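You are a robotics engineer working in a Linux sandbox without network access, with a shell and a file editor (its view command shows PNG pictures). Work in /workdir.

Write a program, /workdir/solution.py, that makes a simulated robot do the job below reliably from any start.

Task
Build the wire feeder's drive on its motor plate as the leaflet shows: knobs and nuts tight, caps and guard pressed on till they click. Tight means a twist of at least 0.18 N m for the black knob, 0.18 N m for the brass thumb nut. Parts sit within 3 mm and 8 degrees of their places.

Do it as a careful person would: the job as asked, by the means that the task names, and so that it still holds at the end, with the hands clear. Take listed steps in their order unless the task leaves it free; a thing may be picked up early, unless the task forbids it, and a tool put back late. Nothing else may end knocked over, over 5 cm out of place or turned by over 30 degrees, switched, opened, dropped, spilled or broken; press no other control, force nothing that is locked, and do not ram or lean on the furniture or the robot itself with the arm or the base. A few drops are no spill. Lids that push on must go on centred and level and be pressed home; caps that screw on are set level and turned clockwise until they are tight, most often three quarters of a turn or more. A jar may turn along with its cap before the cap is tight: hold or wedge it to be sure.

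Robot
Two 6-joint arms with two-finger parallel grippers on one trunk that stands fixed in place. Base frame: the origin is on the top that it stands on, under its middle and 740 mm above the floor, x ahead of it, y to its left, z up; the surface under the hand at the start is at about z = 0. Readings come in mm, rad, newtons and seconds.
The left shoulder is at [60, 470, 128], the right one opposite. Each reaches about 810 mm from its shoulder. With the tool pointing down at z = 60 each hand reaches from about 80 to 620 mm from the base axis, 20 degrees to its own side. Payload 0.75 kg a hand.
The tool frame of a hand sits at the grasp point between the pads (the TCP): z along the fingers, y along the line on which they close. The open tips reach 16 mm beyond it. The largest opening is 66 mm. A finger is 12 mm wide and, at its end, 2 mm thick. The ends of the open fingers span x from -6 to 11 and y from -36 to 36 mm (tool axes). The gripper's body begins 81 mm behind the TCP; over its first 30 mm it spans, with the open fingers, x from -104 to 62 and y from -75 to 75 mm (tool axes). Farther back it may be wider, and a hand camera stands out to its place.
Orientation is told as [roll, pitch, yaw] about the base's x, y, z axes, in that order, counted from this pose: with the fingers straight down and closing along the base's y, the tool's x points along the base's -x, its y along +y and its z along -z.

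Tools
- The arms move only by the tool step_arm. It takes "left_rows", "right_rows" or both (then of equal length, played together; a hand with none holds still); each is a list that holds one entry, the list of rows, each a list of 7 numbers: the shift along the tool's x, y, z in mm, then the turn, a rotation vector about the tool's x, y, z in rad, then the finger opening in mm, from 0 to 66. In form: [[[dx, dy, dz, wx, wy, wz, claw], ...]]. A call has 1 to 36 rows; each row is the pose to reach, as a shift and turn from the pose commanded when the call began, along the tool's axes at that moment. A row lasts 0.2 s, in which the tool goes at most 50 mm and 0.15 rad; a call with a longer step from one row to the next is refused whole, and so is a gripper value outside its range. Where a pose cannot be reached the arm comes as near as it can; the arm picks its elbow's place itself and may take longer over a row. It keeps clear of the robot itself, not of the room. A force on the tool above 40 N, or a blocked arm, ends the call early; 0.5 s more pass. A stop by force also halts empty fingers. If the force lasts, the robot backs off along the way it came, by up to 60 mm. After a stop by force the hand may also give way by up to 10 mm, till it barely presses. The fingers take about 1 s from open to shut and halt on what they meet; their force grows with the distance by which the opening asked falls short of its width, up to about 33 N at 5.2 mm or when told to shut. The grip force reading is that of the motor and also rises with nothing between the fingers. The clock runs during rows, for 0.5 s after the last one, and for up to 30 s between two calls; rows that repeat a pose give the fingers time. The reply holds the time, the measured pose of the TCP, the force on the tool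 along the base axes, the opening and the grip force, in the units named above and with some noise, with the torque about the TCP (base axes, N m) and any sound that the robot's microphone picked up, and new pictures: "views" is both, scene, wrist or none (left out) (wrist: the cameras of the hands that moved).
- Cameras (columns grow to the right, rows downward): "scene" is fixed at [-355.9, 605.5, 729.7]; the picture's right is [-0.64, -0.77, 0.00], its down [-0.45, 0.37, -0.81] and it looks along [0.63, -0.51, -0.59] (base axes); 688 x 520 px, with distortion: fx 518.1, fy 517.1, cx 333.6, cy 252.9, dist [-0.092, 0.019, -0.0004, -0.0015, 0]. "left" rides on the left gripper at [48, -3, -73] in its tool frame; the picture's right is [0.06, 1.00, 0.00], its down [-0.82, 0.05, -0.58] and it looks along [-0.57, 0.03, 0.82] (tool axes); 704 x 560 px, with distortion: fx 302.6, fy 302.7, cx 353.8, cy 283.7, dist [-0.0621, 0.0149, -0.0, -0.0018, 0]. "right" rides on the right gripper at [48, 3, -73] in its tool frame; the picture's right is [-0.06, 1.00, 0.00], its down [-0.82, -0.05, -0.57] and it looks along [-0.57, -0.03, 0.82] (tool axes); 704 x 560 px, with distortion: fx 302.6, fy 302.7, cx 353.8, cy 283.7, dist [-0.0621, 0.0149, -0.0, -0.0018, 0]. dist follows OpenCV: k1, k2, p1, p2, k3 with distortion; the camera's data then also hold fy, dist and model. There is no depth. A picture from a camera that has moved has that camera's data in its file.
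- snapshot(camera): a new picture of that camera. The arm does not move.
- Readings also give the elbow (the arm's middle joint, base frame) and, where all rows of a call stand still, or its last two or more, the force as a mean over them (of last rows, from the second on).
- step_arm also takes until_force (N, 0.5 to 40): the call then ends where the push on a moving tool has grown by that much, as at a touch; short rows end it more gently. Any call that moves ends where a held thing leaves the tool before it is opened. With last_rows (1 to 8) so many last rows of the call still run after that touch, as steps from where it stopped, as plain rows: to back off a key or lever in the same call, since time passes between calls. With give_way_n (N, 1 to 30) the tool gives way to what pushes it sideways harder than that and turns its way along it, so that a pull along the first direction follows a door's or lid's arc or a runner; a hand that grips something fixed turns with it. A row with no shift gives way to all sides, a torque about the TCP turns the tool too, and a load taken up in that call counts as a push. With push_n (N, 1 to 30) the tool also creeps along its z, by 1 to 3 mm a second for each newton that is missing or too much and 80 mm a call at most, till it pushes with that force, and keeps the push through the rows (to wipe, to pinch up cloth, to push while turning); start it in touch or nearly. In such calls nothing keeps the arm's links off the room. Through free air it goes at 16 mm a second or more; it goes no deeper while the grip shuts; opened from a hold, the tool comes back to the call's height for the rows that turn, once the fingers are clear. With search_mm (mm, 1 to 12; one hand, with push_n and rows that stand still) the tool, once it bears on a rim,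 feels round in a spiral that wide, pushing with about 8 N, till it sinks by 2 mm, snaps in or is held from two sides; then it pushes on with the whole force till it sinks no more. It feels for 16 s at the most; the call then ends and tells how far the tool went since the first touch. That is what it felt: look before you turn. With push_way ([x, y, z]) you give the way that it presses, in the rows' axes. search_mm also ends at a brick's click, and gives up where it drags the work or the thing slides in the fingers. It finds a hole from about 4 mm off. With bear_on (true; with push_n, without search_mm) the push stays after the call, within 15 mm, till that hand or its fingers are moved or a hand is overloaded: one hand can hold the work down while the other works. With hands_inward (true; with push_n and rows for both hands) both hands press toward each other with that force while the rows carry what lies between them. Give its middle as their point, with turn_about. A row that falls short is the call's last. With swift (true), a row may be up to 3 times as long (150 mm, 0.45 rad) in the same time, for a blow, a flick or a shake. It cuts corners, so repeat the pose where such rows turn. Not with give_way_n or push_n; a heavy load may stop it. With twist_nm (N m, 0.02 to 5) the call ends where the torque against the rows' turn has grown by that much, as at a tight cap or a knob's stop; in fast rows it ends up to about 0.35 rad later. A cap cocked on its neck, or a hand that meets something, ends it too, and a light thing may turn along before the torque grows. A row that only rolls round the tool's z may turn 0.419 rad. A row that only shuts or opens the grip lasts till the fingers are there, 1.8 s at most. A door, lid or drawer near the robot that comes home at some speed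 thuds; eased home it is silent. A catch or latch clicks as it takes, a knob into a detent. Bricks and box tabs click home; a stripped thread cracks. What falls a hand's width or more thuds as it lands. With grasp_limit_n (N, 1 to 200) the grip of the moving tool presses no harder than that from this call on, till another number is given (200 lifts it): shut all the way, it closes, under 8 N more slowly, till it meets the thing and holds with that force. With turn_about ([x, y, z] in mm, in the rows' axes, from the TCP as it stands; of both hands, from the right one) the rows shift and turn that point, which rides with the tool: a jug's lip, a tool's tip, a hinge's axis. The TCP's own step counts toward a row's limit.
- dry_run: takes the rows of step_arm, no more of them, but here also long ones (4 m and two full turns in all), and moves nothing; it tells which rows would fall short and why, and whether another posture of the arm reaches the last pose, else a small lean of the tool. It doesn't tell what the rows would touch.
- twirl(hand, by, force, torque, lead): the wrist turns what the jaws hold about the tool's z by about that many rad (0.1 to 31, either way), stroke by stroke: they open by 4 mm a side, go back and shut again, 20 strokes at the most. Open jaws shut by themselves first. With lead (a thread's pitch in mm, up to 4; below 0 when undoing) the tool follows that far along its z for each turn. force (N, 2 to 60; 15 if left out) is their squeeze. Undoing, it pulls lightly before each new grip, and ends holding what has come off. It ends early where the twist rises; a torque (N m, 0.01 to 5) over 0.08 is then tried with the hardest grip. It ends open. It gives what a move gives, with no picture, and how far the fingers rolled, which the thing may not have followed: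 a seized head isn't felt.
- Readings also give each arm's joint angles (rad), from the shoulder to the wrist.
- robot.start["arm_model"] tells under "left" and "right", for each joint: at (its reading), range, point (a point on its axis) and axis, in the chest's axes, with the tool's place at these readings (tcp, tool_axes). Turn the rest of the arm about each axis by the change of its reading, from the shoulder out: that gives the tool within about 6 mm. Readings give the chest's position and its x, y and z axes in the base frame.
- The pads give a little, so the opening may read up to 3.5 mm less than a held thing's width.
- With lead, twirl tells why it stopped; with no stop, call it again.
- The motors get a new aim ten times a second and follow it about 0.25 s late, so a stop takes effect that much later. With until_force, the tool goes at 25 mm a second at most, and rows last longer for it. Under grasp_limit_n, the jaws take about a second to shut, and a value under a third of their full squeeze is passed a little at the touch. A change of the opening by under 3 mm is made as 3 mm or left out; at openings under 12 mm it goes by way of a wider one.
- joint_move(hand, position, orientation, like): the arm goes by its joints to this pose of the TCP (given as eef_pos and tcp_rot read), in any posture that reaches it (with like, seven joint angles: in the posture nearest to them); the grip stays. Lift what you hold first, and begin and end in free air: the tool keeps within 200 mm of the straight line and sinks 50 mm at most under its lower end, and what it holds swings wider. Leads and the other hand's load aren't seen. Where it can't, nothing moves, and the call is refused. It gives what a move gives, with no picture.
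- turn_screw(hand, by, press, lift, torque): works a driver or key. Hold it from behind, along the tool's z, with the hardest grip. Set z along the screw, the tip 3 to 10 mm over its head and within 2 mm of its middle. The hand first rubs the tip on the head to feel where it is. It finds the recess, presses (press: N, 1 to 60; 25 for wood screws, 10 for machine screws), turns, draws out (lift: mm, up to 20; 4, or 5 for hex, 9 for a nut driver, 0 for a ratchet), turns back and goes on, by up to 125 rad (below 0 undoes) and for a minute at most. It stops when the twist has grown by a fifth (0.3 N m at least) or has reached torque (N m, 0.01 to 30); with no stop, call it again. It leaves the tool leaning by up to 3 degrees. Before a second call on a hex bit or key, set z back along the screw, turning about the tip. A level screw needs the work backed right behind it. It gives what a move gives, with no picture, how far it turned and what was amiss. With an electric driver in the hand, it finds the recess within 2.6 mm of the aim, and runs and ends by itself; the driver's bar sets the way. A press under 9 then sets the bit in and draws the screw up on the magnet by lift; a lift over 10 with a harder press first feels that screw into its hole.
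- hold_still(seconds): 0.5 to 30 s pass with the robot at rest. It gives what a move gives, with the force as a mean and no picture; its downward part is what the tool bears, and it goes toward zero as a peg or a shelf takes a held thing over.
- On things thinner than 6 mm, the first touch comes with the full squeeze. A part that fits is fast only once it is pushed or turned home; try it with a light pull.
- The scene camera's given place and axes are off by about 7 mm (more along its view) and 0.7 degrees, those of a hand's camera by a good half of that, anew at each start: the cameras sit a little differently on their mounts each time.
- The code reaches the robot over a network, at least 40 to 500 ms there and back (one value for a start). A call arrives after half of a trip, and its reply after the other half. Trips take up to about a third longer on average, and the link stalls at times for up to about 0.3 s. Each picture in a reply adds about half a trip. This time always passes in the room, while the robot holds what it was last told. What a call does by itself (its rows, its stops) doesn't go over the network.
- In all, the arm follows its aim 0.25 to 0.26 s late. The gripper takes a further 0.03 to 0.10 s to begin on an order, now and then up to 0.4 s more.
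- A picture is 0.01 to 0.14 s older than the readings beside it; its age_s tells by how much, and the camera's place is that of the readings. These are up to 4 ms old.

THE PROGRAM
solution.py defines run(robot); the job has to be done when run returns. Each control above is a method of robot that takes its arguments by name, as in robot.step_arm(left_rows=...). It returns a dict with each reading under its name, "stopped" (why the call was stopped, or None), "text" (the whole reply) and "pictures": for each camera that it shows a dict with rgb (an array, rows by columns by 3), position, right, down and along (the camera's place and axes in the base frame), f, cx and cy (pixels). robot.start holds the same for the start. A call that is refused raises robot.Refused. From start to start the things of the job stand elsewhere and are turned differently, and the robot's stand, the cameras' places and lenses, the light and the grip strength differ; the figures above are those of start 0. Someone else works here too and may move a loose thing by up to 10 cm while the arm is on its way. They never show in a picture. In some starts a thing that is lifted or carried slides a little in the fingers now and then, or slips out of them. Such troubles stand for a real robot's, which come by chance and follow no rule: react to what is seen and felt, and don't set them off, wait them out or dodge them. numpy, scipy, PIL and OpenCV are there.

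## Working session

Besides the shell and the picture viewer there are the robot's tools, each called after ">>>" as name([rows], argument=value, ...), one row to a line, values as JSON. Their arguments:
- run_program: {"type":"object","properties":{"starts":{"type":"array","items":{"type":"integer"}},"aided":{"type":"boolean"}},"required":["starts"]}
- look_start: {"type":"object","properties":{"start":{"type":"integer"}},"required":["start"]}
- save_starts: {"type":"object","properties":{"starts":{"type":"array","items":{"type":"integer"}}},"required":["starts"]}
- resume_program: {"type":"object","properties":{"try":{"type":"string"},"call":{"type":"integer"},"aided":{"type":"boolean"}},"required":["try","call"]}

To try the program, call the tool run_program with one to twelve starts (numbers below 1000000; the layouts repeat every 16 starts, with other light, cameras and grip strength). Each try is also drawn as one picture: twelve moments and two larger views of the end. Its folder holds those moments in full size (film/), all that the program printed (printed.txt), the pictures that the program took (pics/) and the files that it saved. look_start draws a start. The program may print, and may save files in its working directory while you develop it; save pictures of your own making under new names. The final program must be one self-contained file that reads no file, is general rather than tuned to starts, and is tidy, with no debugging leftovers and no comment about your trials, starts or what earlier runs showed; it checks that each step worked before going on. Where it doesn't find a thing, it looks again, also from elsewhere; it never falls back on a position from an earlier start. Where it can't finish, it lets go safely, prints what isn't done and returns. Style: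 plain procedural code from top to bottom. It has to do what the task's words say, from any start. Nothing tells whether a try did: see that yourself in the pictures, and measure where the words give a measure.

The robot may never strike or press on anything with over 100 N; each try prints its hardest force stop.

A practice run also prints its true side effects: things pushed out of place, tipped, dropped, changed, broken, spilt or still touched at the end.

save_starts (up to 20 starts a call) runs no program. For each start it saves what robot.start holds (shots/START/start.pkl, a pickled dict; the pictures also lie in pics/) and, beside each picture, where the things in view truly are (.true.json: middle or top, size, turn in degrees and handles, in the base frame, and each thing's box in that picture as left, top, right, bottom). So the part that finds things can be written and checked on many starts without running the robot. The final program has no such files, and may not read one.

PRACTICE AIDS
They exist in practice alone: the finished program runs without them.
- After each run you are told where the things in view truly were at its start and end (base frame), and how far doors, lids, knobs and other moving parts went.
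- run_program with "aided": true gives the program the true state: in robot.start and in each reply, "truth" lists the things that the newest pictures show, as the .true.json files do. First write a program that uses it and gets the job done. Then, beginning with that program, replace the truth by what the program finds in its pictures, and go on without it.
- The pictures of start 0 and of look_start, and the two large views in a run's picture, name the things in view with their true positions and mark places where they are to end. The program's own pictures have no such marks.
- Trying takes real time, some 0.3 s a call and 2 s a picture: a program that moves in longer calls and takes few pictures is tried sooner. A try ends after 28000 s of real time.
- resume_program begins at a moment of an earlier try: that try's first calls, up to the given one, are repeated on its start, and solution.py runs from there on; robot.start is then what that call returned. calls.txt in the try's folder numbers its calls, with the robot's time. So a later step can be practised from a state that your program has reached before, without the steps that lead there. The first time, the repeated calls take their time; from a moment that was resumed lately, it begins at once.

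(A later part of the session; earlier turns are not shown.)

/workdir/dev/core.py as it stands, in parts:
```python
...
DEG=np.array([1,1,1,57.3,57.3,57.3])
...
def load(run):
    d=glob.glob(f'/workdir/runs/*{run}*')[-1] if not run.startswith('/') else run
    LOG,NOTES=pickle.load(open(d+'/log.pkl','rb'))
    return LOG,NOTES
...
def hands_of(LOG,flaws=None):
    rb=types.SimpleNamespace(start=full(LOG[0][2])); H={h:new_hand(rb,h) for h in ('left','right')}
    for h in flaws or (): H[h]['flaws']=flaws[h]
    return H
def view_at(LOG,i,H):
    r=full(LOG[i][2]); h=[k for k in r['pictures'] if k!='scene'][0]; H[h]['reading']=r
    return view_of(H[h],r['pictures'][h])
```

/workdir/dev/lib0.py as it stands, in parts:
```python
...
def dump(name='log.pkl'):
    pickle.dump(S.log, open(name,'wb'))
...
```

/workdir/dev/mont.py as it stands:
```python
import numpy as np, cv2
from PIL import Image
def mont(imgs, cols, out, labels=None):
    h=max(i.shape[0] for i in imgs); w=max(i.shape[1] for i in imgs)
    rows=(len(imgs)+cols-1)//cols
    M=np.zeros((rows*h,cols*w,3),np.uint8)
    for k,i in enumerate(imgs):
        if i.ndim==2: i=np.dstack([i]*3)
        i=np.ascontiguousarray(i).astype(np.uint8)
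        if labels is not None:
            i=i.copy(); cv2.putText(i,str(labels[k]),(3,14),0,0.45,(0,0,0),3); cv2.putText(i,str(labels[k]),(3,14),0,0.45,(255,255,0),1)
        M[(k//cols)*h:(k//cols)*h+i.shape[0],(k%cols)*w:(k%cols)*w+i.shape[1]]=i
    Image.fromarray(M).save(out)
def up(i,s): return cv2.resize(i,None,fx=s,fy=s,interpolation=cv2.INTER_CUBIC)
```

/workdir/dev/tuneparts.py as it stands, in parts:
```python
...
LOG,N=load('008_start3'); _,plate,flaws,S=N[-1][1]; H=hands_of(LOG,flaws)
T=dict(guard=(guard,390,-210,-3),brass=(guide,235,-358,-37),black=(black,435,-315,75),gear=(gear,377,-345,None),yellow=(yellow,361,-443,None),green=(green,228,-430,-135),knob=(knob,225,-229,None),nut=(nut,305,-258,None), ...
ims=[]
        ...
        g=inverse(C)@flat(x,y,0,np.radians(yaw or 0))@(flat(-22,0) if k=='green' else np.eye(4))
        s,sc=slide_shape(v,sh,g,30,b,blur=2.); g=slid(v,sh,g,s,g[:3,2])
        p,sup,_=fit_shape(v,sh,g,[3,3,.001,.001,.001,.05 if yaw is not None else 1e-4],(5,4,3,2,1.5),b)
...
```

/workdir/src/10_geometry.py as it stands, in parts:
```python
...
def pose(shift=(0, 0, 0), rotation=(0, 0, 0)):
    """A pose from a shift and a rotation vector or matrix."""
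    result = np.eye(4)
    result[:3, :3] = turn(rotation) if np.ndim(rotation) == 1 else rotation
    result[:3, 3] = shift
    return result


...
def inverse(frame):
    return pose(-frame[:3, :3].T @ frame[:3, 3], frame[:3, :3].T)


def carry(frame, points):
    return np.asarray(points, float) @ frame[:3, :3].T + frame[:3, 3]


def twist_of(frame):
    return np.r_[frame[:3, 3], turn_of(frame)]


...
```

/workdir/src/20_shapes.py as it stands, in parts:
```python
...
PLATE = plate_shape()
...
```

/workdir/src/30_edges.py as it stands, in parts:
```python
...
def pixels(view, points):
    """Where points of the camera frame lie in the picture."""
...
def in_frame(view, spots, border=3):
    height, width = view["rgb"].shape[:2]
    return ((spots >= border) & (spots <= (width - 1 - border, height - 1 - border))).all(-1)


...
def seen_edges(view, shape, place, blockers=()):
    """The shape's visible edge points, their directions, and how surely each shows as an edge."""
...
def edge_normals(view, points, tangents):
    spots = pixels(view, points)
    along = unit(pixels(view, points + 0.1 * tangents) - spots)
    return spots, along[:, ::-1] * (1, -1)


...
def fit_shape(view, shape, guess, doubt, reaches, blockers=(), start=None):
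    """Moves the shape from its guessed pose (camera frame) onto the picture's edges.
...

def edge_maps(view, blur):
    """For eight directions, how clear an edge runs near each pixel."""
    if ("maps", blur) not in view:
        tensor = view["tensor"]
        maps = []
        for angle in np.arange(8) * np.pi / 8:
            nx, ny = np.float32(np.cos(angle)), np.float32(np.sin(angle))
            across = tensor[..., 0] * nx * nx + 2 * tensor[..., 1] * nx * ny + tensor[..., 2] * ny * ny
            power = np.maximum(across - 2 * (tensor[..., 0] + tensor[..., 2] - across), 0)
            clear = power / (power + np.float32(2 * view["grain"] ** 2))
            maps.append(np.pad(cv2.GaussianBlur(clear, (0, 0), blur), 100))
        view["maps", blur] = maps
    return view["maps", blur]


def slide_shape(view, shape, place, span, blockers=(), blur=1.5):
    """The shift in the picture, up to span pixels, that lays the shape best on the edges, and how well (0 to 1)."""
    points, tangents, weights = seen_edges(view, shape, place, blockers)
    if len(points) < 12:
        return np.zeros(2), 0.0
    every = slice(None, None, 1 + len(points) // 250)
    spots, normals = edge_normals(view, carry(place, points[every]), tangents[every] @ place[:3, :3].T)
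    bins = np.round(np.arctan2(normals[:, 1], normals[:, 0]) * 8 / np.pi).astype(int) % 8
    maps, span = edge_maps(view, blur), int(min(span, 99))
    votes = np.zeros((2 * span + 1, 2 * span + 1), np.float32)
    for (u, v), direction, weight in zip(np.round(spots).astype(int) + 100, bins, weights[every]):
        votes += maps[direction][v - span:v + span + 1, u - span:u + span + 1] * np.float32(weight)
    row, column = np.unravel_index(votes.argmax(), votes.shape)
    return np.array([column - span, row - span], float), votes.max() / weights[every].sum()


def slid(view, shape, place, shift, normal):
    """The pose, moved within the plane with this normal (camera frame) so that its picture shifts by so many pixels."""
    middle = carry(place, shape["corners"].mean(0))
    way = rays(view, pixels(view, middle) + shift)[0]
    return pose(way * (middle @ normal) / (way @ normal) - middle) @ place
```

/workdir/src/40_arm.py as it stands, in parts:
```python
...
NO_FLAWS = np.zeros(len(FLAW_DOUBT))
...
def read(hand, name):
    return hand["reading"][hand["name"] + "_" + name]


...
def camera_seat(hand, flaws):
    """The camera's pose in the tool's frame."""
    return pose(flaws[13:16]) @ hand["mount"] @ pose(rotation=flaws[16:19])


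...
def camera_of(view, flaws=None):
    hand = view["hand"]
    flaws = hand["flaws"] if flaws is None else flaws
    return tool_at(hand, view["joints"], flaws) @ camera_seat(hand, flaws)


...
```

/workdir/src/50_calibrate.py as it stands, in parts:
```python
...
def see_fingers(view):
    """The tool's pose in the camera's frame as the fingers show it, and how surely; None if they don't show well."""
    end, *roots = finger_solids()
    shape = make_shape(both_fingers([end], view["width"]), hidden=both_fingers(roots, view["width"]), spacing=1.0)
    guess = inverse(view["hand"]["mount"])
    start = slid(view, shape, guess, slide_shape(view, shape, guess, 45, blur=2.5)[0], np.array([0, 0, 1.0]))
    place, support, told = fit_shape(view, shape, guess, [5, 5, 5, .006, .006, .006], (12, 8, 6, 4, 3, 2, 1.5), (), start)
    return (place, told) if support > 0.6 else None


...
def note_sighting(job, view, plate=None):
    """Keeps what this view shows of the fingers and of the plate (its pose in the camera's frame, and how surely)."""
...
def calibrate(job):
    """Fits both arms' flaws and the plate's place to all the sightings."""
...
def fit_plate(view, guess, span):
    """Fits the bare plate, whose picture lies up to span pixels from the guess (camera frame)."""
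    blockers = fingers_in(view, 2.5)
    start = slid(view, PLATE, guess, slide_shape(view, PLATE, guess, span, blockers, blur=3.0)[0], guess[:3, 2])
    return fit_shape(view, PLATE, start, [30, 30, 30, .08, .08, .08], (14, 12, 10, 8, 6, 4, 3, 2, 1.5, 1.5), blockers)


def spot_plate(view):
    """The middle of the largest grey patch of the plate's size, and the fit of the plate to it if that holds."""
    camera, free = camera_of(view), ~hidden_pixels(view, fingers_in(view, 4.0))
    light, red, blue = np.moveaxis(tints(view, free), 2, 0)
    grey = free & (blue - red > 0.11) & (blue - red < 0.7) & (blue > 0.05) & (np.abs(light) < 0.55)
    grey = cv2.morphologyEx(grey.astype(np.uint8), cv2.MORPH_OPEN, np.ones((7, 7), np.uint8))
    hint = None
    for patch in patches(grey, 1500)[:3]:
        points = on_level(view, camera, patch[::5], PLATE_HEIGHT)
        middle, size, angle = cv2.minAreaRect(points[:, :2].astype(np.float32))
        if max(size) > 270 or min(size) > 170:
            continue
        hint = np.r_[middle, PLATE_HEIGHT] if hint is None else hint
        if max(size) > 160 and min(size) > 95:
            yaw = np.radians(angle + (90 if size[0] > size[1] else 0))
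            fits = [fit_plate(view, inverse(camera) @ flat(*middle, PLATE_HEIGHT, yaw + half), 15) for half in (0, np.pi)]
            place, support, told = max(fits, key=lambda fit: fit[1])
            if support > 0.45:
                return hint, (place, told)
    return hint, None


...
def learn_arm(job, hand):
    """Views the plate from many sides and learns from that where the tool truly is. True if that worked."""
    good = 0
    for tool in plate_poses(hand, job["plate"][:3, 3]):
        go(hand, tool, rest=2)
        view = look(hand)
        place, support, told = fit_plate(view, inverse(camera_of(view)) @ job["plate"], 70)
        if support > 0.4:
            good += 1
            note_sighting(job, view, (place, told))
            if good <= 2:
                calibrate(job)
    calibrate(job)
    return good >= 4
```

```bash
cd /workdir/dev && python3 - <<'E'
p='/workdir/src/50_calibrate.py'; s=open(p).read()
s=s.replace('''    start = slid(view, shape, guess, slide_shape(view, shape, guess, 45, blur=2.5)[0], np.array([0, 0, 1.0]))
    place, support, told = fit_shape(view, shape, guess, [5, 5, 5, .006, .006, .006], (12, 8, 6, 4, 3, 2, 1.5), (), start)
''','''    start, _ = shift_shape(view, shape, guess, lattice(12, 12, 12, 1.5), blur=3.0)
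    start, _ = shift_shape(view, shape, start, lattice(1.5, 1.5, 1.5, 0.5), blur=1.5)
    place, support, told = fit_shape(view, shape, guess, [5, 5, 5, .006, .006, .006], (4, 3, 2, 1.5, 1.5), (), start)
''')
s=s.replace('''    start = slid(view, PLATE, guess, slide_shape(view, PLATE, guess, span, blockers, blur=3.0)[0], guess[:3, 2])
''','''    start, _ = shift_shape(view, PLATE, guess, lattice(span, span, span / 2, 3.0), blockers, blur=3.0)
''').replace('whose picture lies up to span pixels from the guess','which lies up to span mm from the guess').replace('yaw + half), 15)','yaw + half), 12)').replace('@ job["plate"], 70)','@ job["plate"], 12 if good > 1 else 45)')
open(p,'w').write(s)
p='/workdir/src/30_edges.py'; s=open(p).read()
i=s.index('def edge_maps')
s=s[:i]+'''def edge_maps(view, blur):
    """For eight directions, how clear an edge runs near each pixel."""
    if ("maps", blur) not in view:
        tensor = view["tensor"]
        maps = []
        for angle in np.arange(8) * np.pi / 8:
            nx, ny = np.float32(np.cos(angle)), np.float32(np.sin(angle))
            across = tensor[..., 0] * nx * nx + 2 * tensor[..., 1] * nx * ny + tensor[..., 2] * ny * ny
            power = np.maximum(across - 2 * (tensor[..., 0] + tensor[..., 2] - across), 0)
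            maps.append(cv2.GaussianBlur(power / (power + np.float32(2 * view["grain"] ** 2)), (0, 0), blur))
        view["maps", blur] = np.array(maps)
    return view["maps", blur]


def lattice(x, y, z, step):
    """All shifts in such steps that go no farther than x, y and z."""
    axes = [step * np.arange(-int(span / step), int(span / step) + 1) for span in (x, y, z)]
    return np.stack(np.meshgrid(*axes), -1).reshape(-1, 3)


def shift_shape(view, shape, place, shifts, blockers=(), blur=1.5):
    """The pose, moved by the shift (shape's axes) that lays the shape best on the edges, and how well (0 to 1)."""
    points, tangents, weights = seen_edges(view, shape, place, blockers)
    if len(points) < 12:
        return place, 0.0
    every = slice(None, None, 1 + len(points) // 200)
    points, weights = carry(place, points[every]), weights[every]
    normals = edge_normals(view, points, tangents[every] @ place[:3, :3].T)[1]
    directions = np.round(np.arctan2(normals[:, 1], normals[:, 0]) * 8 / np.pi).astype(int) % 8
    spots = np.round(pixels(view, points + (shifts @ place[:3, :3].T)[:, None])).astype(int)
    maps = edge_maps(view, blur)
    votes = maps[directions, spots[..., 1] % maps.shape[1], spots[..., 0] % maps.shape[2]] * in_frame(view, spots)
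    votes = votes @ weights / weights.sum()
    return place @ pose(shifts[votes.argmax()]), votes.max()
'''
open(p,'w').write(s)
E
cat > recal.py <<'E'
from core import *
import os
def recal(run,verbose=True):
    LOG,N=load(run); _,plate,flaws,S=N[-1][1]; H=hands_of(LOG,flaws)
    job=dict(hands=H,sightings=[],plate=plate); idx={n-1 for n,a,_ in N}
    for i in range(1,len(LOG)):
        if not LOG[i][2].get('pictures') or i in idx: continue
        v=view_at(LOG,i,H); p,sup,told=fit_plate(v,inverse(camera_of(v))@plate,12)
        note_sighting(job,v,(p,told) if sup>0.4 else None)
    for h in H: H[h]['flaws']=NO_FLAWS
    calibrate(job); calibrate(job); S=job['sightings']; plate=job['plate']
    if verbose:
      print(run,twist_of(plate))
      for h in H:
        E=np.array([twist_of(inverse(plate)@camera_of(s)@s['place'])*DEG for s in S if s['of']=='plate' and s['hand'] is H[h]])
        F=np.array([twist_of(camera_seat(H[h],H[h]['flaws'])@s['place'])*DEG for s in S if s['of']=='fingers' and s['hand'] is H[h]])
        print('   plate',len(E),np.abs(E).max(0),'fing',len(F),np.median(F,0),np.abs(F).max(0))
    N[-1]=(N[-1][0],('job',plate,{h:H[h]['flaws'] for h in H},[dict(s,hand=s['hand']['name']) for s in S]),{})
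    pickle.dump((LOG,N),open(glob.glob(f'/workdir/runs/*{run}*')[-1]+'/log.pkl','wb'))
for run in sys.argv[1:]: recal(run)
E
time python3 recal.py 008_start3 008_start25 008_start7 008_start0 007_start5
sed -i 's/s,sc=slide_shape(v,sh,g,30,b,blur=2.); g=slid(v,sh,g,s,g\[:3,2\])/g,_=shift_shape(v,sh,g,lattice(12,12,0,0.7),b,blur=2.)/; s/nut=(nut,305,-258/nut=(nut,312,-268/' tuneparts.py;  python3 tuneparts.py gear pinion yellow silver knob nut cap brass blue black
```

```text
008_start3 [211.68 -47.46  50.     0.     0.    -0.  ]
   plate 9 [0.65 0.53 0.5  0.13 0.43 0.07] fing 9 [ 0.02 -0.01 -0.01 -0.16  0.15 -0.1 ] [0.13 0.15 0.47 0.23 0.2  0.18]
   plate 10 [0.76 0.74 0.58 0.26 0.33 0.11] fing 10 [ 0.04 -0.02 -0.04 -0.22  0.14 -0.04] [0.17 0.08 0.7  0.41 0.23 0.27]
008_start25 [266.32 -98.92  50.     0.     0.    -0.  ]
   plate 9 [0.24 0.34 0.58 0.27 0.38 0.12] fing 9 [ 0.02 -0.01 -0.02 -0.02  0.13  0.02] [0.09 0.16 0.26 0.34 0.2  0.22]
   plate 10 [0.52 0.44 0.62 0.29 0.41 0.2 ] fing 10 [ 0.04 -0.01 -0.05 -0.22  0.18 -0.12] [0.06 0.09 0.2  0.29 0.24 0.17]
008_start7 [266.23   1.11  50.     0.     0.     0.  ]
   plate 9 [0.36 0.52 0.8  0.27 0.43 0.16] fing 9 [ 0.02 -0.02 -0.06 -0.16  0.13 -0.06] [0.09 0.16 0.33 0.36 0.17 0.16]
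   plate 10 [0.49 0.73 0.51 0.4  0.22 0.2 ] fing 10 [ 0.06 -0.08 -0.08 -0.54  0.22 -0.17] [0.37 0.36 1.44 0.7  0.33 0.33]
008_start0 [272.08 101.94  50.     0.     0.    -0.  ]
   plate 9 [0.74 1.66 0.66 0.33 0.31 0.15] fing 8 [ 0.03  0.03 -0.05 -0.06  0.27 -0.02] [0.09 0.12 0.31 0.28 0.39 0.18]
   plate 10 [0.81 0.71 0.7  0.41 0.37 0.16] fing 10 [0.02 0.   0.01 0.13 0.12 0.04] [0.09 0.09 0.19 0.23 0.15 0.1 ]
007_start5 [ 266.06 -100.78   50.      0.      0.     -0.  ]
   plate 9 [0.43 0.74 0.77 0.21 0.38 0.11] fing 9 [ 0.05  0.   -0.03  0.21  0.07  0.05] [0.22 0.22 0.72 0.43 0.14 0.25]
   plate 10 [0.62 0.51 0.8  0.44 0.4  0.15] fing 10 [ 0.03  0.01 -0.03  0.11  0.19 -0.  ] [0.07 0.11 0.39 0.24 0.25 0.1 ]
gear {'R': 24.4, 'h': 9.7, 'rh': 7.6, 'rb': 4.1} 1.72
    [ 372.53 -341.46   -0.17   -0.  ] [0.5  0.26 0.66 0.  ] 4
pinion {'R': 15.5, 'h': 8.6, 'rh': 7.1, 'rb': 4.1} 2.21
    [406.52 357.17  -0.84   0.  ] [1.44 1.2  1.91 0.  ] 5
yellow {'R': 18.6, 'c': 1.9, 'r1': 15.3, 'r2': 11.5, 'rb': 9.3} 3.06
    [ 357.72 -439.58   -0.51   -0.  ] [0.46 0.4  0.33 0.  ] 5
silver {'R': 15.3, 'c': 1.2, 'r1': 15.0, 'r2': 11.6, 'rb': 6.3} 3.57
    [  76.16 -148.21    0.06   -0.  ] [0.28 0.37 0.39 0.  ] 5
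knob {'R': 13.4, 'h': 14.7, 'rs': 10, 'c': 1.8} 2.85
    [ 220.51 -226.94   -0.08   -0.  ] [0.46 0.6  0.71 0.  ] 5
nut {'R': 12.7, 'h': 7.3, 'rs': 8.1, 'c': 0.6, 'd': 2.3, 'rb': 4.3} 2.68
    [ 308.84 -267.28    0.22    0.  ] [0.61 0.39 0.61 0.  ] 5
cap {'R': 9.0, 'h': 12.3, 'r2': 5.2} 2.78
    [103.26 251.48  -0.18  -0.  ] [0.61 0.72 0.23 0.  ] 5
brass {'L': 8.6, 'W': 6.6, 'H': 26.5, 'z': 15.1, 'n': 24.4, 'r1': 2.6, 'r2': 1.6, 'rn': 4.3, 'a': 15.6, 'b': 21.5, 'rh': 6.0} 2.02
    [ 229.77 -354.97   -0.12  -36.28] [0.72 0.62 0.89 0.63] 5
blue {'L': 8.9, 'W': 6.7, 'H': 27.2, 'z': 15.7, 'n': 24.1, 'r1': 3.4, 'r2': 1.6, 'rn': 4.1, 'a': 15.6, 'b': 21.8, 'rh': 5.9} 2.53
    [111.69 198.54   0.16  52.34] [0.48 0.47 0.37 0.61] 5
black {'L': 8.7, 'W': 6.8, 'H': 27.0, 'z': 14.9, 'n': 18.0, 'r1': 3.6, 'r2': 1.5} 2.94
    [ 430.38 -311.4     0.28   74.9 ] [0.59 0.53 0.23 0.31] 5
real	0m37.804s
user	0m54.306s
sys	0m0.994s
```

```bash
cd /workdir/dev && sed -i 's/guard=(guard,390,-210,-3)/guard=(guard,382,-206,-3)/' tuneparts.py; python3 tuneparts.py green guard
```

```text
green {'rh': 10.8, 'h': 22.8, 'L': 44.3, 'w': 7.4, 'hb': 8.7, 'hp': 9.1, 'rp': 12.3, 'z1': 22.8, 'r1': 5.0, 'r2': 2.6, 'rb': 4.25} 2.23
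    [ 241.24 -410.69    0.28 -134.94] [0.66 0.81 0.59 0.12] 5
guard {'x0': -19.6, 'x1': 0.1, 'L': 60.7, 'h': 24.2, 'rt': 6.0, 'Y': 59.6, 'ht': 22.3, 'a0': -15.3, 'a1': -2.0, 'aw': 13.5, 'ah': 35.7, 't': 10.4, 'tw': 13.5, 'rb': 4.6} 1.76
    [ 381.31 -218.59    0.75   -4.7 ] [0.8  0.22 0.8  0.06] 5
```

View /workdir/pics/t.png

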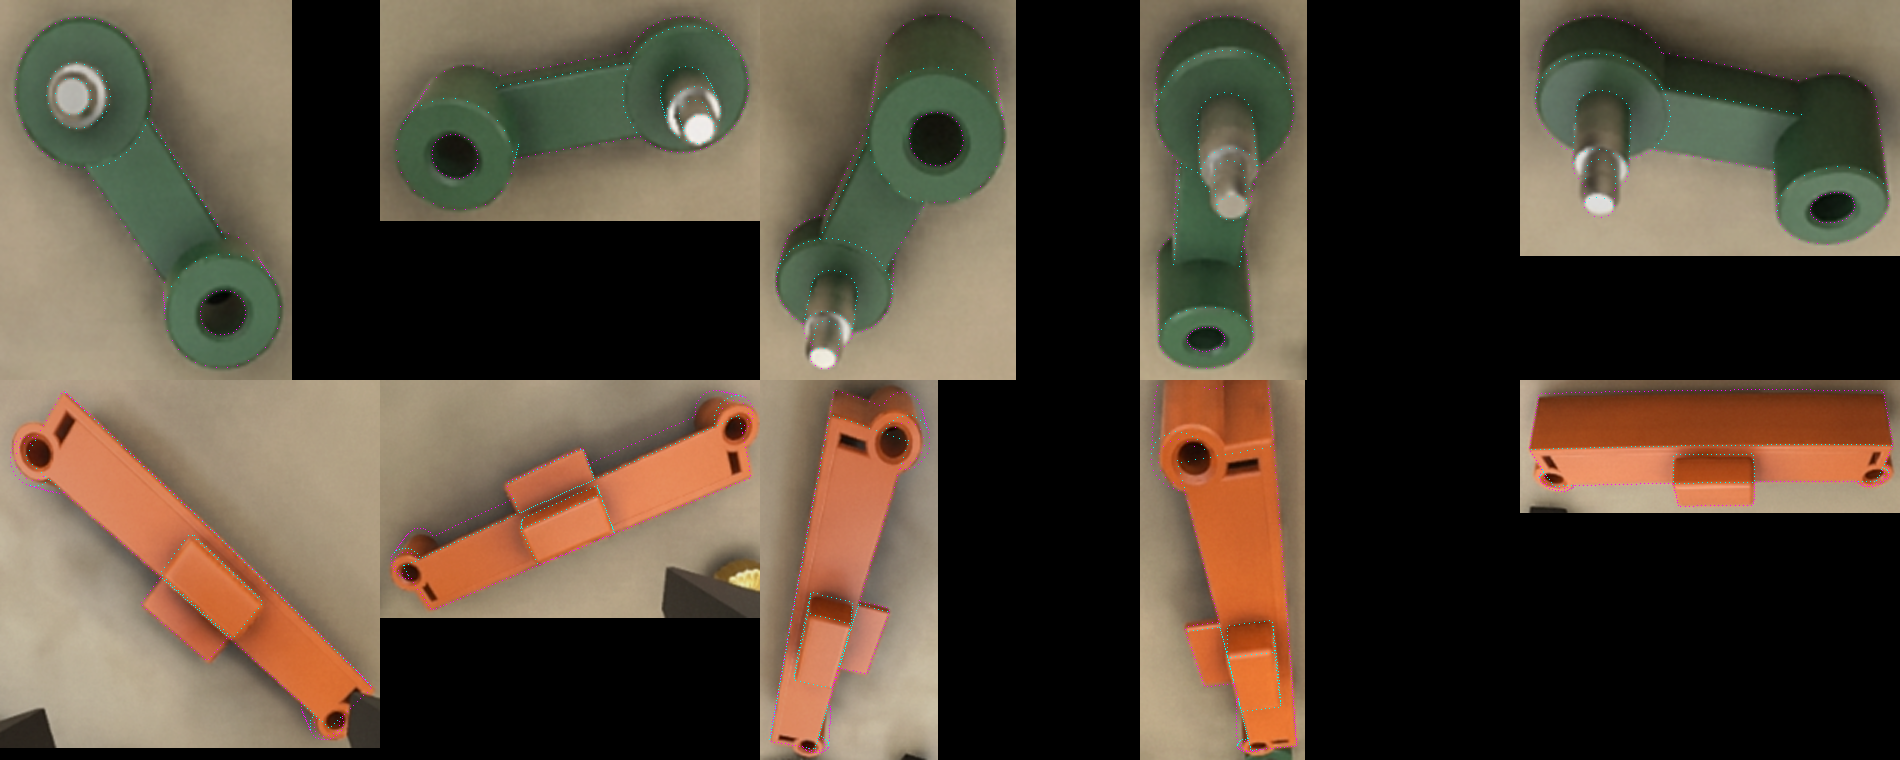

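```bash
cd /workdir && ls -la && cat build.sh && wc -l src/* dev/*.py
```

```text
total 80
drwxr-xr-x  8 agent agent  4096 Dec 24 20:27 .
drwxr-xr-x 22 root  root   4096 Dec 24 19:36 ..
-rwxr-xr-x  1 agent agent   334 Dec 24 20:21 build.sh
drwxr-xr-x  2 agent agent  4096 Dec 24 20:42 dev
drwxr-xr-x  2 agent agent  4096 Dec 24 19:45 pics
drwxr-xr-x 18 agent agent  4096 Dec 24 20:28 runs
drwxr-xr-x 18 agent agent  4096 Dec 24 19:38 shots
-rw-r--r--  1 agent agent 38187 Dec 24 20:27 solution.py
drwxr-xr-x  2 agent agent  4096 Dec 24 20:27 src
drwxr-xr-x  3 agent agent  4096 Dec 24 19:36 start0
#!/bin/bash
# usage: build.sh [dev [main.py]]
cd /workdir
if [ "$1" = dev ]; then
  if [ -n "$2" ]; then cat $(ls src/[0-8]*.py) $2 dev/harness.py > solution.py; else cat src/[0-9]*.py dev/harness.py > solution.py; fi
else cat src/[0-9]*.py | grep -v '# dev$' > solution.py; fi
python3 -m py_compile solution.py && rm -rf __pycache__
  139 src/10_geometry.py
   54 src/20_shapes.py
  156 src/30_edges.py
  188 src/40_arm.py
   45 src/45_colours.py
  146 src/50_calibrate.py
   48 dev/cal0.py
   30 dev/cal1.py
   36 dev/core.py
   14 dev/crops.py
   16 dev/fing.py
   15 dev/fing2.py
   48 dev/fing3.py
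   16 dev/fitplate.py
   34 dev/harness.py
   71 dev/lib0.py
   27 dev/lib1.py
   32 dev/main1.py
   14 dev/mont.py
   13 dev/ortho.py
   54 dev/pshapes.py
   35 dev/pshapes2.py
   20 dev/recal.py
   11 dev/t.py
   18 dev/tuneparts.py
   11 dev/tuneplate.py
 1291 total
```

```bash
cd /workdir && cat src/0*.py src/10_geometry.py src/20_shapes.py src/30_edges.py
```

```text
import cv2
import numpy as np
from scipy.optimize import least_squares
from scipy.spatial import ConvexHull
from scipy.spatial.transform import Rotation


# ---------------------------------------------------------------- poses (4 x 4, mm)

def turn(vector):
    return Rotation.from_rotvec(np.asarray(vector, float)).as_matrix()


def turn_of(matrix):
    return Rotation.from_matrix(matrix[:3, :3]).as_rotvec()


def pose(shift=(0, 0, 0), rotation=(0, 0, 0)):
    """A pose from a shift and a rotation vector or matrix."""
    result = np.eye(4)
    result[:3, :3] = turn(rotation) if np.ndim(rotation) == 1 else rotation
    result[:3, 3] = shift
    return result


def flat(x, y, z=0.0, yaw=0.0):
    return pose((x, y, z), (0, 0, yaw))


def inverse(frame):
    return pose(-frame[:3, :3].T @ frame[:3, 3], frame[:3, :3].T)


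def carry(frame, points):
    return np.asarray(points, float) @ frame[:3, :3].T + frame[:3, 3]


def twist_of(frame):
    return np.r_[frame[:3, 3], turn_of(frame)]


def unit(vectors):
    vectors = np.asarray(vectors, float)
    return vectors / np.maximum(np.linalg.norm(vectors, axis=-1, keepdims=True), 1e-9)


def yaw_of(frame):
    return np.arctan2(frame[1, 0] - frame[0, 1], frame[0, 0] + frame[1, 1])


def tilt_of(frame):
    return np.arccos(np.clip(frame[2, 2], -1, 1))


def wrap(angle, period=2 * np.pi):
    return (angle + period / 2) % period - period / 2


# ---------------------------------------------------------------- shapes made of convex solids

def circle(radius, z, x=0.0, y=0.0, corners=32):
    angles = np.arange(corners) * 2 * np.pi / corners
    return np.c_[x + radius * np.cos(angles), y + radius * np.sin(angles), np.full(corners, float(z))]


def lathe(*profile, x=0.0, y=0.0, corners=32):
    """The corners of an upright round solid with this profile of (radius, z)."""
    return np.vstack([circle(radius, z, x, y, corners) for radius, z in profile])


def spout(z, *profile, corners=12):
    """The corners of a round solid that lies along x at height z; profile is of (radius, x)."""
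    return lathe(*profile, corners=corners)[:, [2, 0, 1]] + (0, 0, z)


def block(xs, ys, zs):
    return np.array([(x, y, z) for x in xs for y in ys for z in zs], float)


def along_lines(starts, ends, spacing):
    """Evenly spread points on the lines, their directions, and the line that each lies on."""
    counts = np.maximum(1, np.round(np.linalg.norm(ends - starts, axis=1) / spacing)).astype(int)
    line = np.repeat(np.arange(len(counts)), counts)
    share = np.concatenate([(np.arange(count) + 0.5) / count for count in counts])
    return starts[line] + (ends - starts)[line] * share[:, None], unit(ends - starts)[line], line


def make_shape(solids, marks=(), hidden=(), spacing=1.5):
    """solids: convex point sets; marks: closed outlines on upper faces; hidden: solids that only block the view."""
    bodies, edges = [], []
    for number, corners in enumerate([*solids, *hidden]):
        hull = ConvexHull(corners)
        middle = (corners.min(0) + corners.max(0)) / 2
        bodies.append(dict(planes=np.unique(hull.equations.round(5), axis=0), corners=corners[hull.vertices],
                           middle=middle, radius=np.linalg.norm(corners - middle, axis=1).max()))
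        if number >= len(solids):
            continue
        face, side = np.nonzero(hull.neighbors > np.arange(len(hull.neighbors))[:, None])
        first, second = hull.equations[face, :3], hull.equations[hull.neighbors[face, side], :3]
        real = (first * second).sum(1) < 0.9999
        ends = [corners[hull.simplices[face, (side + k) % 3]][real] for k in (1, 2)]
        points, tangents, line = along_lines(*ends, spacing)
        edges.append((points, tangents, first[real][line], second[real][line], np.zeros(len(line), bool)))
    for mark in marks:
        points, tangents, line = along_lines(mark, np.roll(mark, 1, 0), spacing)
        up = np.tile((0.0, 0.0, 1.0), (len(line), 1))
        edges.append((points, tangents, up, up, np.ones(len(line), bool)))
    names = ("points", "tangents", "first", "second", "painted")
    return dict(zip(names, map(np.concatenate, zip(*edges))), bodies=bodies,
                corners=np.vstack([body["corners"] for body in bodies]))


def crosses(shape, origins, ways, near, far, margin=0.0):
    """Which of the lines origin + s * way, near < s < far, pass through the shape, grown by margin."""
    hit = np.zeros(len(origins), bool)
    for body in shape["bodies"]:
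        offsets = body["middle"] - origins
        gaps = (offsets ** 2).sum(1) - (offsets * ways).sum(1) ** 2
        index = np.nonzero(~hit & (gaps < (body["radius"] + abs(margin)) ** 2))[0]
        if len(index) == 0:
            continue
        normals = body["planes"][:, :3].T
        slope = ways[index] @ normals + 1e-9
        reach = (margin - body["planes"][:, 3] - origins[index] @ normals) / slope
        enter = np.maximum(np.where(slope < 0, reach, -1e9).max(1), near)
        leave = np.minimum(np.where(slope > 0, reach, 1e9).min(1), np.broadcast_to(far, len(hit))[index])
        hit[index] = enter < leave
    return hit


def blocked(points, blockers):
    """Which points (camera frame) are hidden by the blockers: (shape, pose in the camera frame, margin)."""
    hidden = np.zeros(len(points), bool)
    for shape, place, margin in blockers:
        back = inverse(place)
        local = carry(back, points)
        ways = back[:3, 3] - local
        hidden |= crosses(shape, local, unit(ways), 0.3, np.linalg.norm(ways, axis=1), margin)
    return hidden


# ---------------------------------------------------------------- the plate, the parts and the hand

PLATE_HEIGHT = 50.0
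GEAR_POST, PINION_POST, ARM_POST = (-10.7, 32.1), (-29.8, 0.0), (42.05, 74.1)
STOP_PIN, GUARD_PIN, POCKET = (42.2, 26.5), (-36.0, 60.0), (7.95, 71.85)


def slab(half_x, half_y, radius, z):
    """The outline of a rectangle with round corners."""
    angles = np.radians(np.arange(0, 91, 15))
    corner = np.c_[half_x - radius * (1 - np.cos(angles)), half_y - radius * (1 - np.sin(angles))]
    outline = np.vstack([corner, (corner * (-1, 1))[::-1], -corner, (corner * (1, -1))[::-1]])
    return np.c_[outline, np.full(len(outline), float(z))]


def post(place, side, height, radius, tip):
    return lathe((radius, 0), (radius, height - 2.5), (tip, height), x=place[0], y=side * place[1], corners=16)


def plate_shape():
    """Origin in the middle of the top face, x toward the motor."""
    solids = [np.vstack([slab(60.9, 98.9, 9.4, 0), slab(62, 100, 10.5, -1.1), slab(62, 100, 10.5, -8)]),
              post(PINION_POST, 1, 19.3, 4, 2.85)]
    for side in (1, -1):
        solids += [post(ARM_POST, side, 35.2, 4, 2.85), post(GEAR_POST, side, 33.3, 4, 2.85),
                   post(STOP_PIN, side, 8.3, 3, 1.5), post(GUARD_PIN, side, 12.4, 2.95, 1.7)]
        for y in (POCKET[1], 0, -POCKET[1]):
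            solids += [block(side * np.array([7.25, 9.85]), (-4.4, 4.4), (0, 4.6)) + (POCKET[0], y, 0),
                       block((-3.9, 3.9), side * np.array([9.4, 12.0]), (0, 4.6)) + (POCKET[0], y, 0)]
    arrow = np.array([(55.7, 0.15, 0), (55.7, -22.3, 0), (59.65, -22.3, 0), (54.6, -35.25, 0),
                      (49.55, -22.3, 0), (53.45, -22.3, 0), (53.45, 0.15, 0)])
    motor = spout(-25, (22, 62), (22, 145), corners=16)
    foot = block((-68, 68), (-118, 118), (-PLATE_HEIGHT, 6 - PLATE_HEIGHT))
    return make_shape(solids, [arrow], [motor, foot], spacing=2.0)


def finger_solids():
    """The finger on the side of +y when shut: its tapering end, its knuckle and its root."""
    end = np.vstack([block((-3.2, 7.2), (0.2, 2.5), (16,)), block((18.4,), (4.1, 26.5), (-40,)),
                     block((-26.2,), (6.8, 33), (-56,))])
    knuckle = lathe((11.8, 4.6), (11.8, 26), x=14.4, y=-50.1, corners=16)[:, [0, 2, 1]]
    return end, knuckle, block((-30, 20), (4.5, 30), (-81, -48))


def both_fingers(solids, width):
    return [(solid + (0, width / 2, 0)) * (1, side, 1) for solid in solids for side in (1, -1)]


PLATE = plate_shape()
FINGER = make_shape(finger_solids(), spacing=3.0)
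PALM = make_shape([block((-104, 62), (-75, 75), (-81, -125)), block((30, 80), (-25, 25), (-59, -100)),
                   lathe((45, -125), (45, -230), corners=12)], spacing=8.0)


# ---------------------------------------------------------------- fitting shapes to the edges in a picture

def pixels(view, points):
    """Where points of the camera frame lie in the picture."""
    depth = np.maximum(points[..., 2], 1.0)
    x, y = np.clip(points[..., 0] / depth, -2, 2), np.clip(points[..., 1] / depth, -2, 2)
    k1, k2, p1, p2, k3 = view["dist"]
    r2 = x * x + y * y
    gain = 1 + r2 * (k1 + r2 * (k2 + r2 * k3))
    return np.stack([view["f"] * (x * gain + 2 * p1 * x * y + p2 * (r2 + 2 * x * x)) + view["cx"],
                     view["fy"] * (y * gain + p1 * (r2 + 2 * y * y) + 2 * p2 * x * y) + view["cy"]], -1)


def rays(view, spots):
    """The lines of sight (camera frame, depth 1) through these pixels."""
    lens = np.array([[view["f"], 0, view["cx"]], [0, view["fy"], view["cy"]], [0, 0, 1.0]])
    plain = cv2.undistortPoints(np.asarray(spots, float).reshape(-1, 1, 2), lens, np.asarray(view["dist"], float))
    return np.c_[plain[:, 0], np.ones(len(plain))]


def in_frame(view, spots, border=3):
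    height, width = view["rgb"].shape[:2]
    return ((spots >= border) & (spots <= (width - 1 - border, height - 1 - border))).all(-1)


def sample(image, spots):
    spots = spots.astype(np.float32)
    return cv2.remap(image, spots[..., 0], spots[..., 1], cv2.INTER_LINEAR, borderMode=cv2.BORDER_REPLICATE)


def seen_edges(view, shape, place, blockers=()):
    """The shape's visible edge points, their directions, and how surely each shows as an edge."""
    eye = inverse(place)[:3, 3]
    ways = unit(eye - shape["points"])
    first, second = (ways * shape["first"]).sum(1) > 0, (ways * shape["second"]).sum(1) > 0
    sharp = shape["painted"] | ((shape["first"] * shape["second"]).sum(1) < 0.6)
    steep = np.abs((ways * shape["tangents"]).sum(1)) < 0.97
    index = np.nonzero(((first != second) | (first & second & sharp)) & steep)[0]
    seen = carry(place, shape["points"][index])
    index = index[in_frame(view, pixels(view, seen)) & (seen[:, 2] > 5)]
    index = index[~blocked(carry(place, shape["points"][index]), [(shape, place, -0.05), *blockers])]
    points, ways = shape["points"][index], ways[index]
    outward = unit(shape["first"][index] + shape["second"][index])
    outward = unit(outward - ways * (outward * ways).sum(1, keepdims=True))
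    free = (first != second)[index] & ~crosses(shape, points + 0.4 * outward, -ways, -1e3, 1e3)
    weights = np.where(free | shape["painted"][index], 1.0, np.where((first != second)[index], 0.4, 0.25))
    return points, shape["tangents"][index], weights


def edge_normals(view, points, tangents):
    spots = pixels(view, points)
    along = unit(pixels(view, points + 0.1 * tangents) - spots)
    return spots, along[:, ::-1] * (1, -1)


def edge_strength(view, spots, normals):
    """How strongly the colour changes across the normals, 0 to 1; changes along them count against it."""
    tensor = sample(view["tensor"], spots)
    nx, ny = normals[..., 0], normals[..., 1]
    across = tensor[..., 0] * nx * nx + 2 * tensor[..., 1] * nx * ny + tensor[..., 2] * ny * ny
    return np.sqrt(np.maximum(across - 2 * (tensor[..., 0] + tensor[..., 2] - across), 0))


def prepare_edges(view):
    """Adds the colour gradients' outer product to the view; dark and bright areas count alike."""
    view["gain"] = np.float32(165 / max(np.percentile(view["rgb"][:230], 70), 10))
    image = cv2.GaussianBlur(40 * np.log(view["rgb"].astype(np.float32) * view["gain"] + 50), (0, 0), 0.8)
    across, down = (cv2.Scharr(image, cv2.CV_32F, *order, scale=1 / 32) for order in ((1, 0), (0, 1)))
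    view["tensor"] = np.dstack([(across * across).sum(2), (across * down).sum(2), (down * down).sum(2)])
    view["grain"] = 0.6 + 2.0 * np.sqrt(np.percentile(view["tensor"][..., 0] + view["tensor"][..., 2], 40))


def nearest_edges(view, spots, normals, reach):
    """For each spot the distance along its normal to the likeliest edge, and how clear that edge is (0 to 1)."""
    steps = np.arange(-np.ceil(reach + 1.5), np.ceil(reach + 1.5) + 0.1, 0.5)
    strength = edge_strength(view, spots[:, None] + normals[:, None] * steps[:, None], normals[:, None])
    strength = cv2.GaussianBlur(strength.astype(np.float32), (5, 1), 1.0)
    left, middle, right = strength[:, :-2], strength[:, 1:-1], strength[:, 2:]
    clear = np.where((middle >= left) & (middle > right), middle ** 2 / (middle ** 2 + view["grain"] ** 2), 0)
    merit = clear * np.sqrt(middle) * np.exp(-(steps[1:-1] / reach) ** 2)
    pick = (np.arange(len(spots)), merit.argmax(1))
    bend = np.minimum(left[pick] - 2 * middle[pick] + right[pick], -1e-6)
    return steps[1:-1][pick[1]] + np.clip(0.25 * (left[pick] - right[pick]) / bend, -0.3, 0.3), clear[pick]


def edge_slopes(view, place, points, normals):
    """How far the points move along their normals in the picture for a shift and a turn of the shape."""
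    seen = carry(place, points)
    spots = pixels(view, seen)
    shift = np.stack([((pixels(view, seen + 0.01 * axis) - spots) * normals).sum(1) * 100 for axis in place[:3, :3].T], 1)
    return np.c_[shift, np.cross(points, shift)]


def fit_shape(view, shape, guess, doubt, reaches, blockers=(), start=None):
    """Moves the shape from its guessed pose (camera frame) onto the picture's edges.

    doubt: how far the guess may be off along and about the shape's axes; reaches: pixels searched in each round.
    Returns the pose, the share of the edges that are confirmed, and what the picture tells (inverse covariance).
    """
    place = guess if start is None else start
    trust = np.diag(1 / np.asarray(doubt, float) ** 2)
    told = np.zeros((6, 6))
    for reach in reaches:
        points, tangents, weights = seen_edges(view, shape, place, blockers)
        if len(points) < 12:
            return place, 0.0, told
        spots, normals = edge_normals(view, carry(place, points), tangents @ place[:3, :3].T)
        offsets, clear = nearest_edges(view, spots, normals, reach)
        slopes = edge_slopes(view, place, points, normals)
        back, step = twist_of(inverse(place) @ guess), np.zeros(6)
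        for softness in np.array([1.0, 0.5, 0.3, 0.25]) * reach + 0.25:
            agree = clear / (1 + ((offsets - slopes @ step) / softness) ** 2) ** 2
            pull = slopes.T * weights * agree / (1 + 0.15 * reach ** 2)
            told = pull @ slopes
            step = np.linalg.solve(told + trust, pull @ offsets + trust @ back)
        place = place @ pose(step[:3], step[3:])
    agree = clear * np.exp(-((offsets - slopes @ step) / 1.3) ** 2)
    return place, (weights * agree).sum() / weights.sum(), told


def edge_maps(view, blur):
    """For eight directions, how clear an edge runs near each pixel."""
    if ("maps", blur) not in view:
        tensor = view["tensor"]
        maps = []
        for angle in np.arange(8) * np.pi / 8:
            nx, ny = np.float32(np.cos(angle)), np.float32(np.sin(angle))
            across = tensor[..., 0] * nx * nx + 2 * tensor[..., 1] * nx * ny + tensor[..., 2] * ny * ny
            power = np.maximum(across - 2 * (tensor[..., 0] + tensor[..., 2] - across), 0)
            maps.append(cv2.GaussianBlur(power / (power + np.float32(2 * view["grain"] ** 2)), (0, 0), blur))
        view["maps", blur] = np.array(maps)
    return view["maps", blur]


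def lattice(x, y, z, step):
    """All shifts in such steps that go no farther than x, y and z."""
    axes = [step * np.arange(-int(span / step), int(span / step) + 1) for span in (x, y, z)]
    return np.stack(np.meshgrid(*axes), -1).reshape(-1, 3)


def shift_shape(view, shape, place, shifts, blockers=(), blur=1.5):
    """The pose, moved by the shift (shape's axes) that lays the shape best on the edges, and how well (0 to 1)."""
    points, tangents, weights = seen_edges(view, shape, place, blockers)
    if len(points) < 12:
        return place, 0.0
    every = slice(None, None, 1 + len(points) // 200)
    points, weights = carry(place, points[every]), weights[every]
    normals = edge_normals(view, points, tangents[every] @ place[:3, :3].T)[1]
    directions = np.round(np.arctan2(normals[:, 1], normals[:, 0]) * 8 / np.pi).astype(int) % 8
    spots = np.round(pixels(view, points + (shifts @ place[:3, :3].T)[:, None])).astype(int)
    maps = edge_maps(view, blur)
    votes = maps[directions, spots[..., 1] % maps.shape[1], spots[..., 0] % maps.shape[2]] * in_frame(view, spots)
    votes = votes @ weights / weights.sum()
    return place @ pose(shifts[votes.argmax()]), votes.max()cat: 'src/0*.py': No such file or directory
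```

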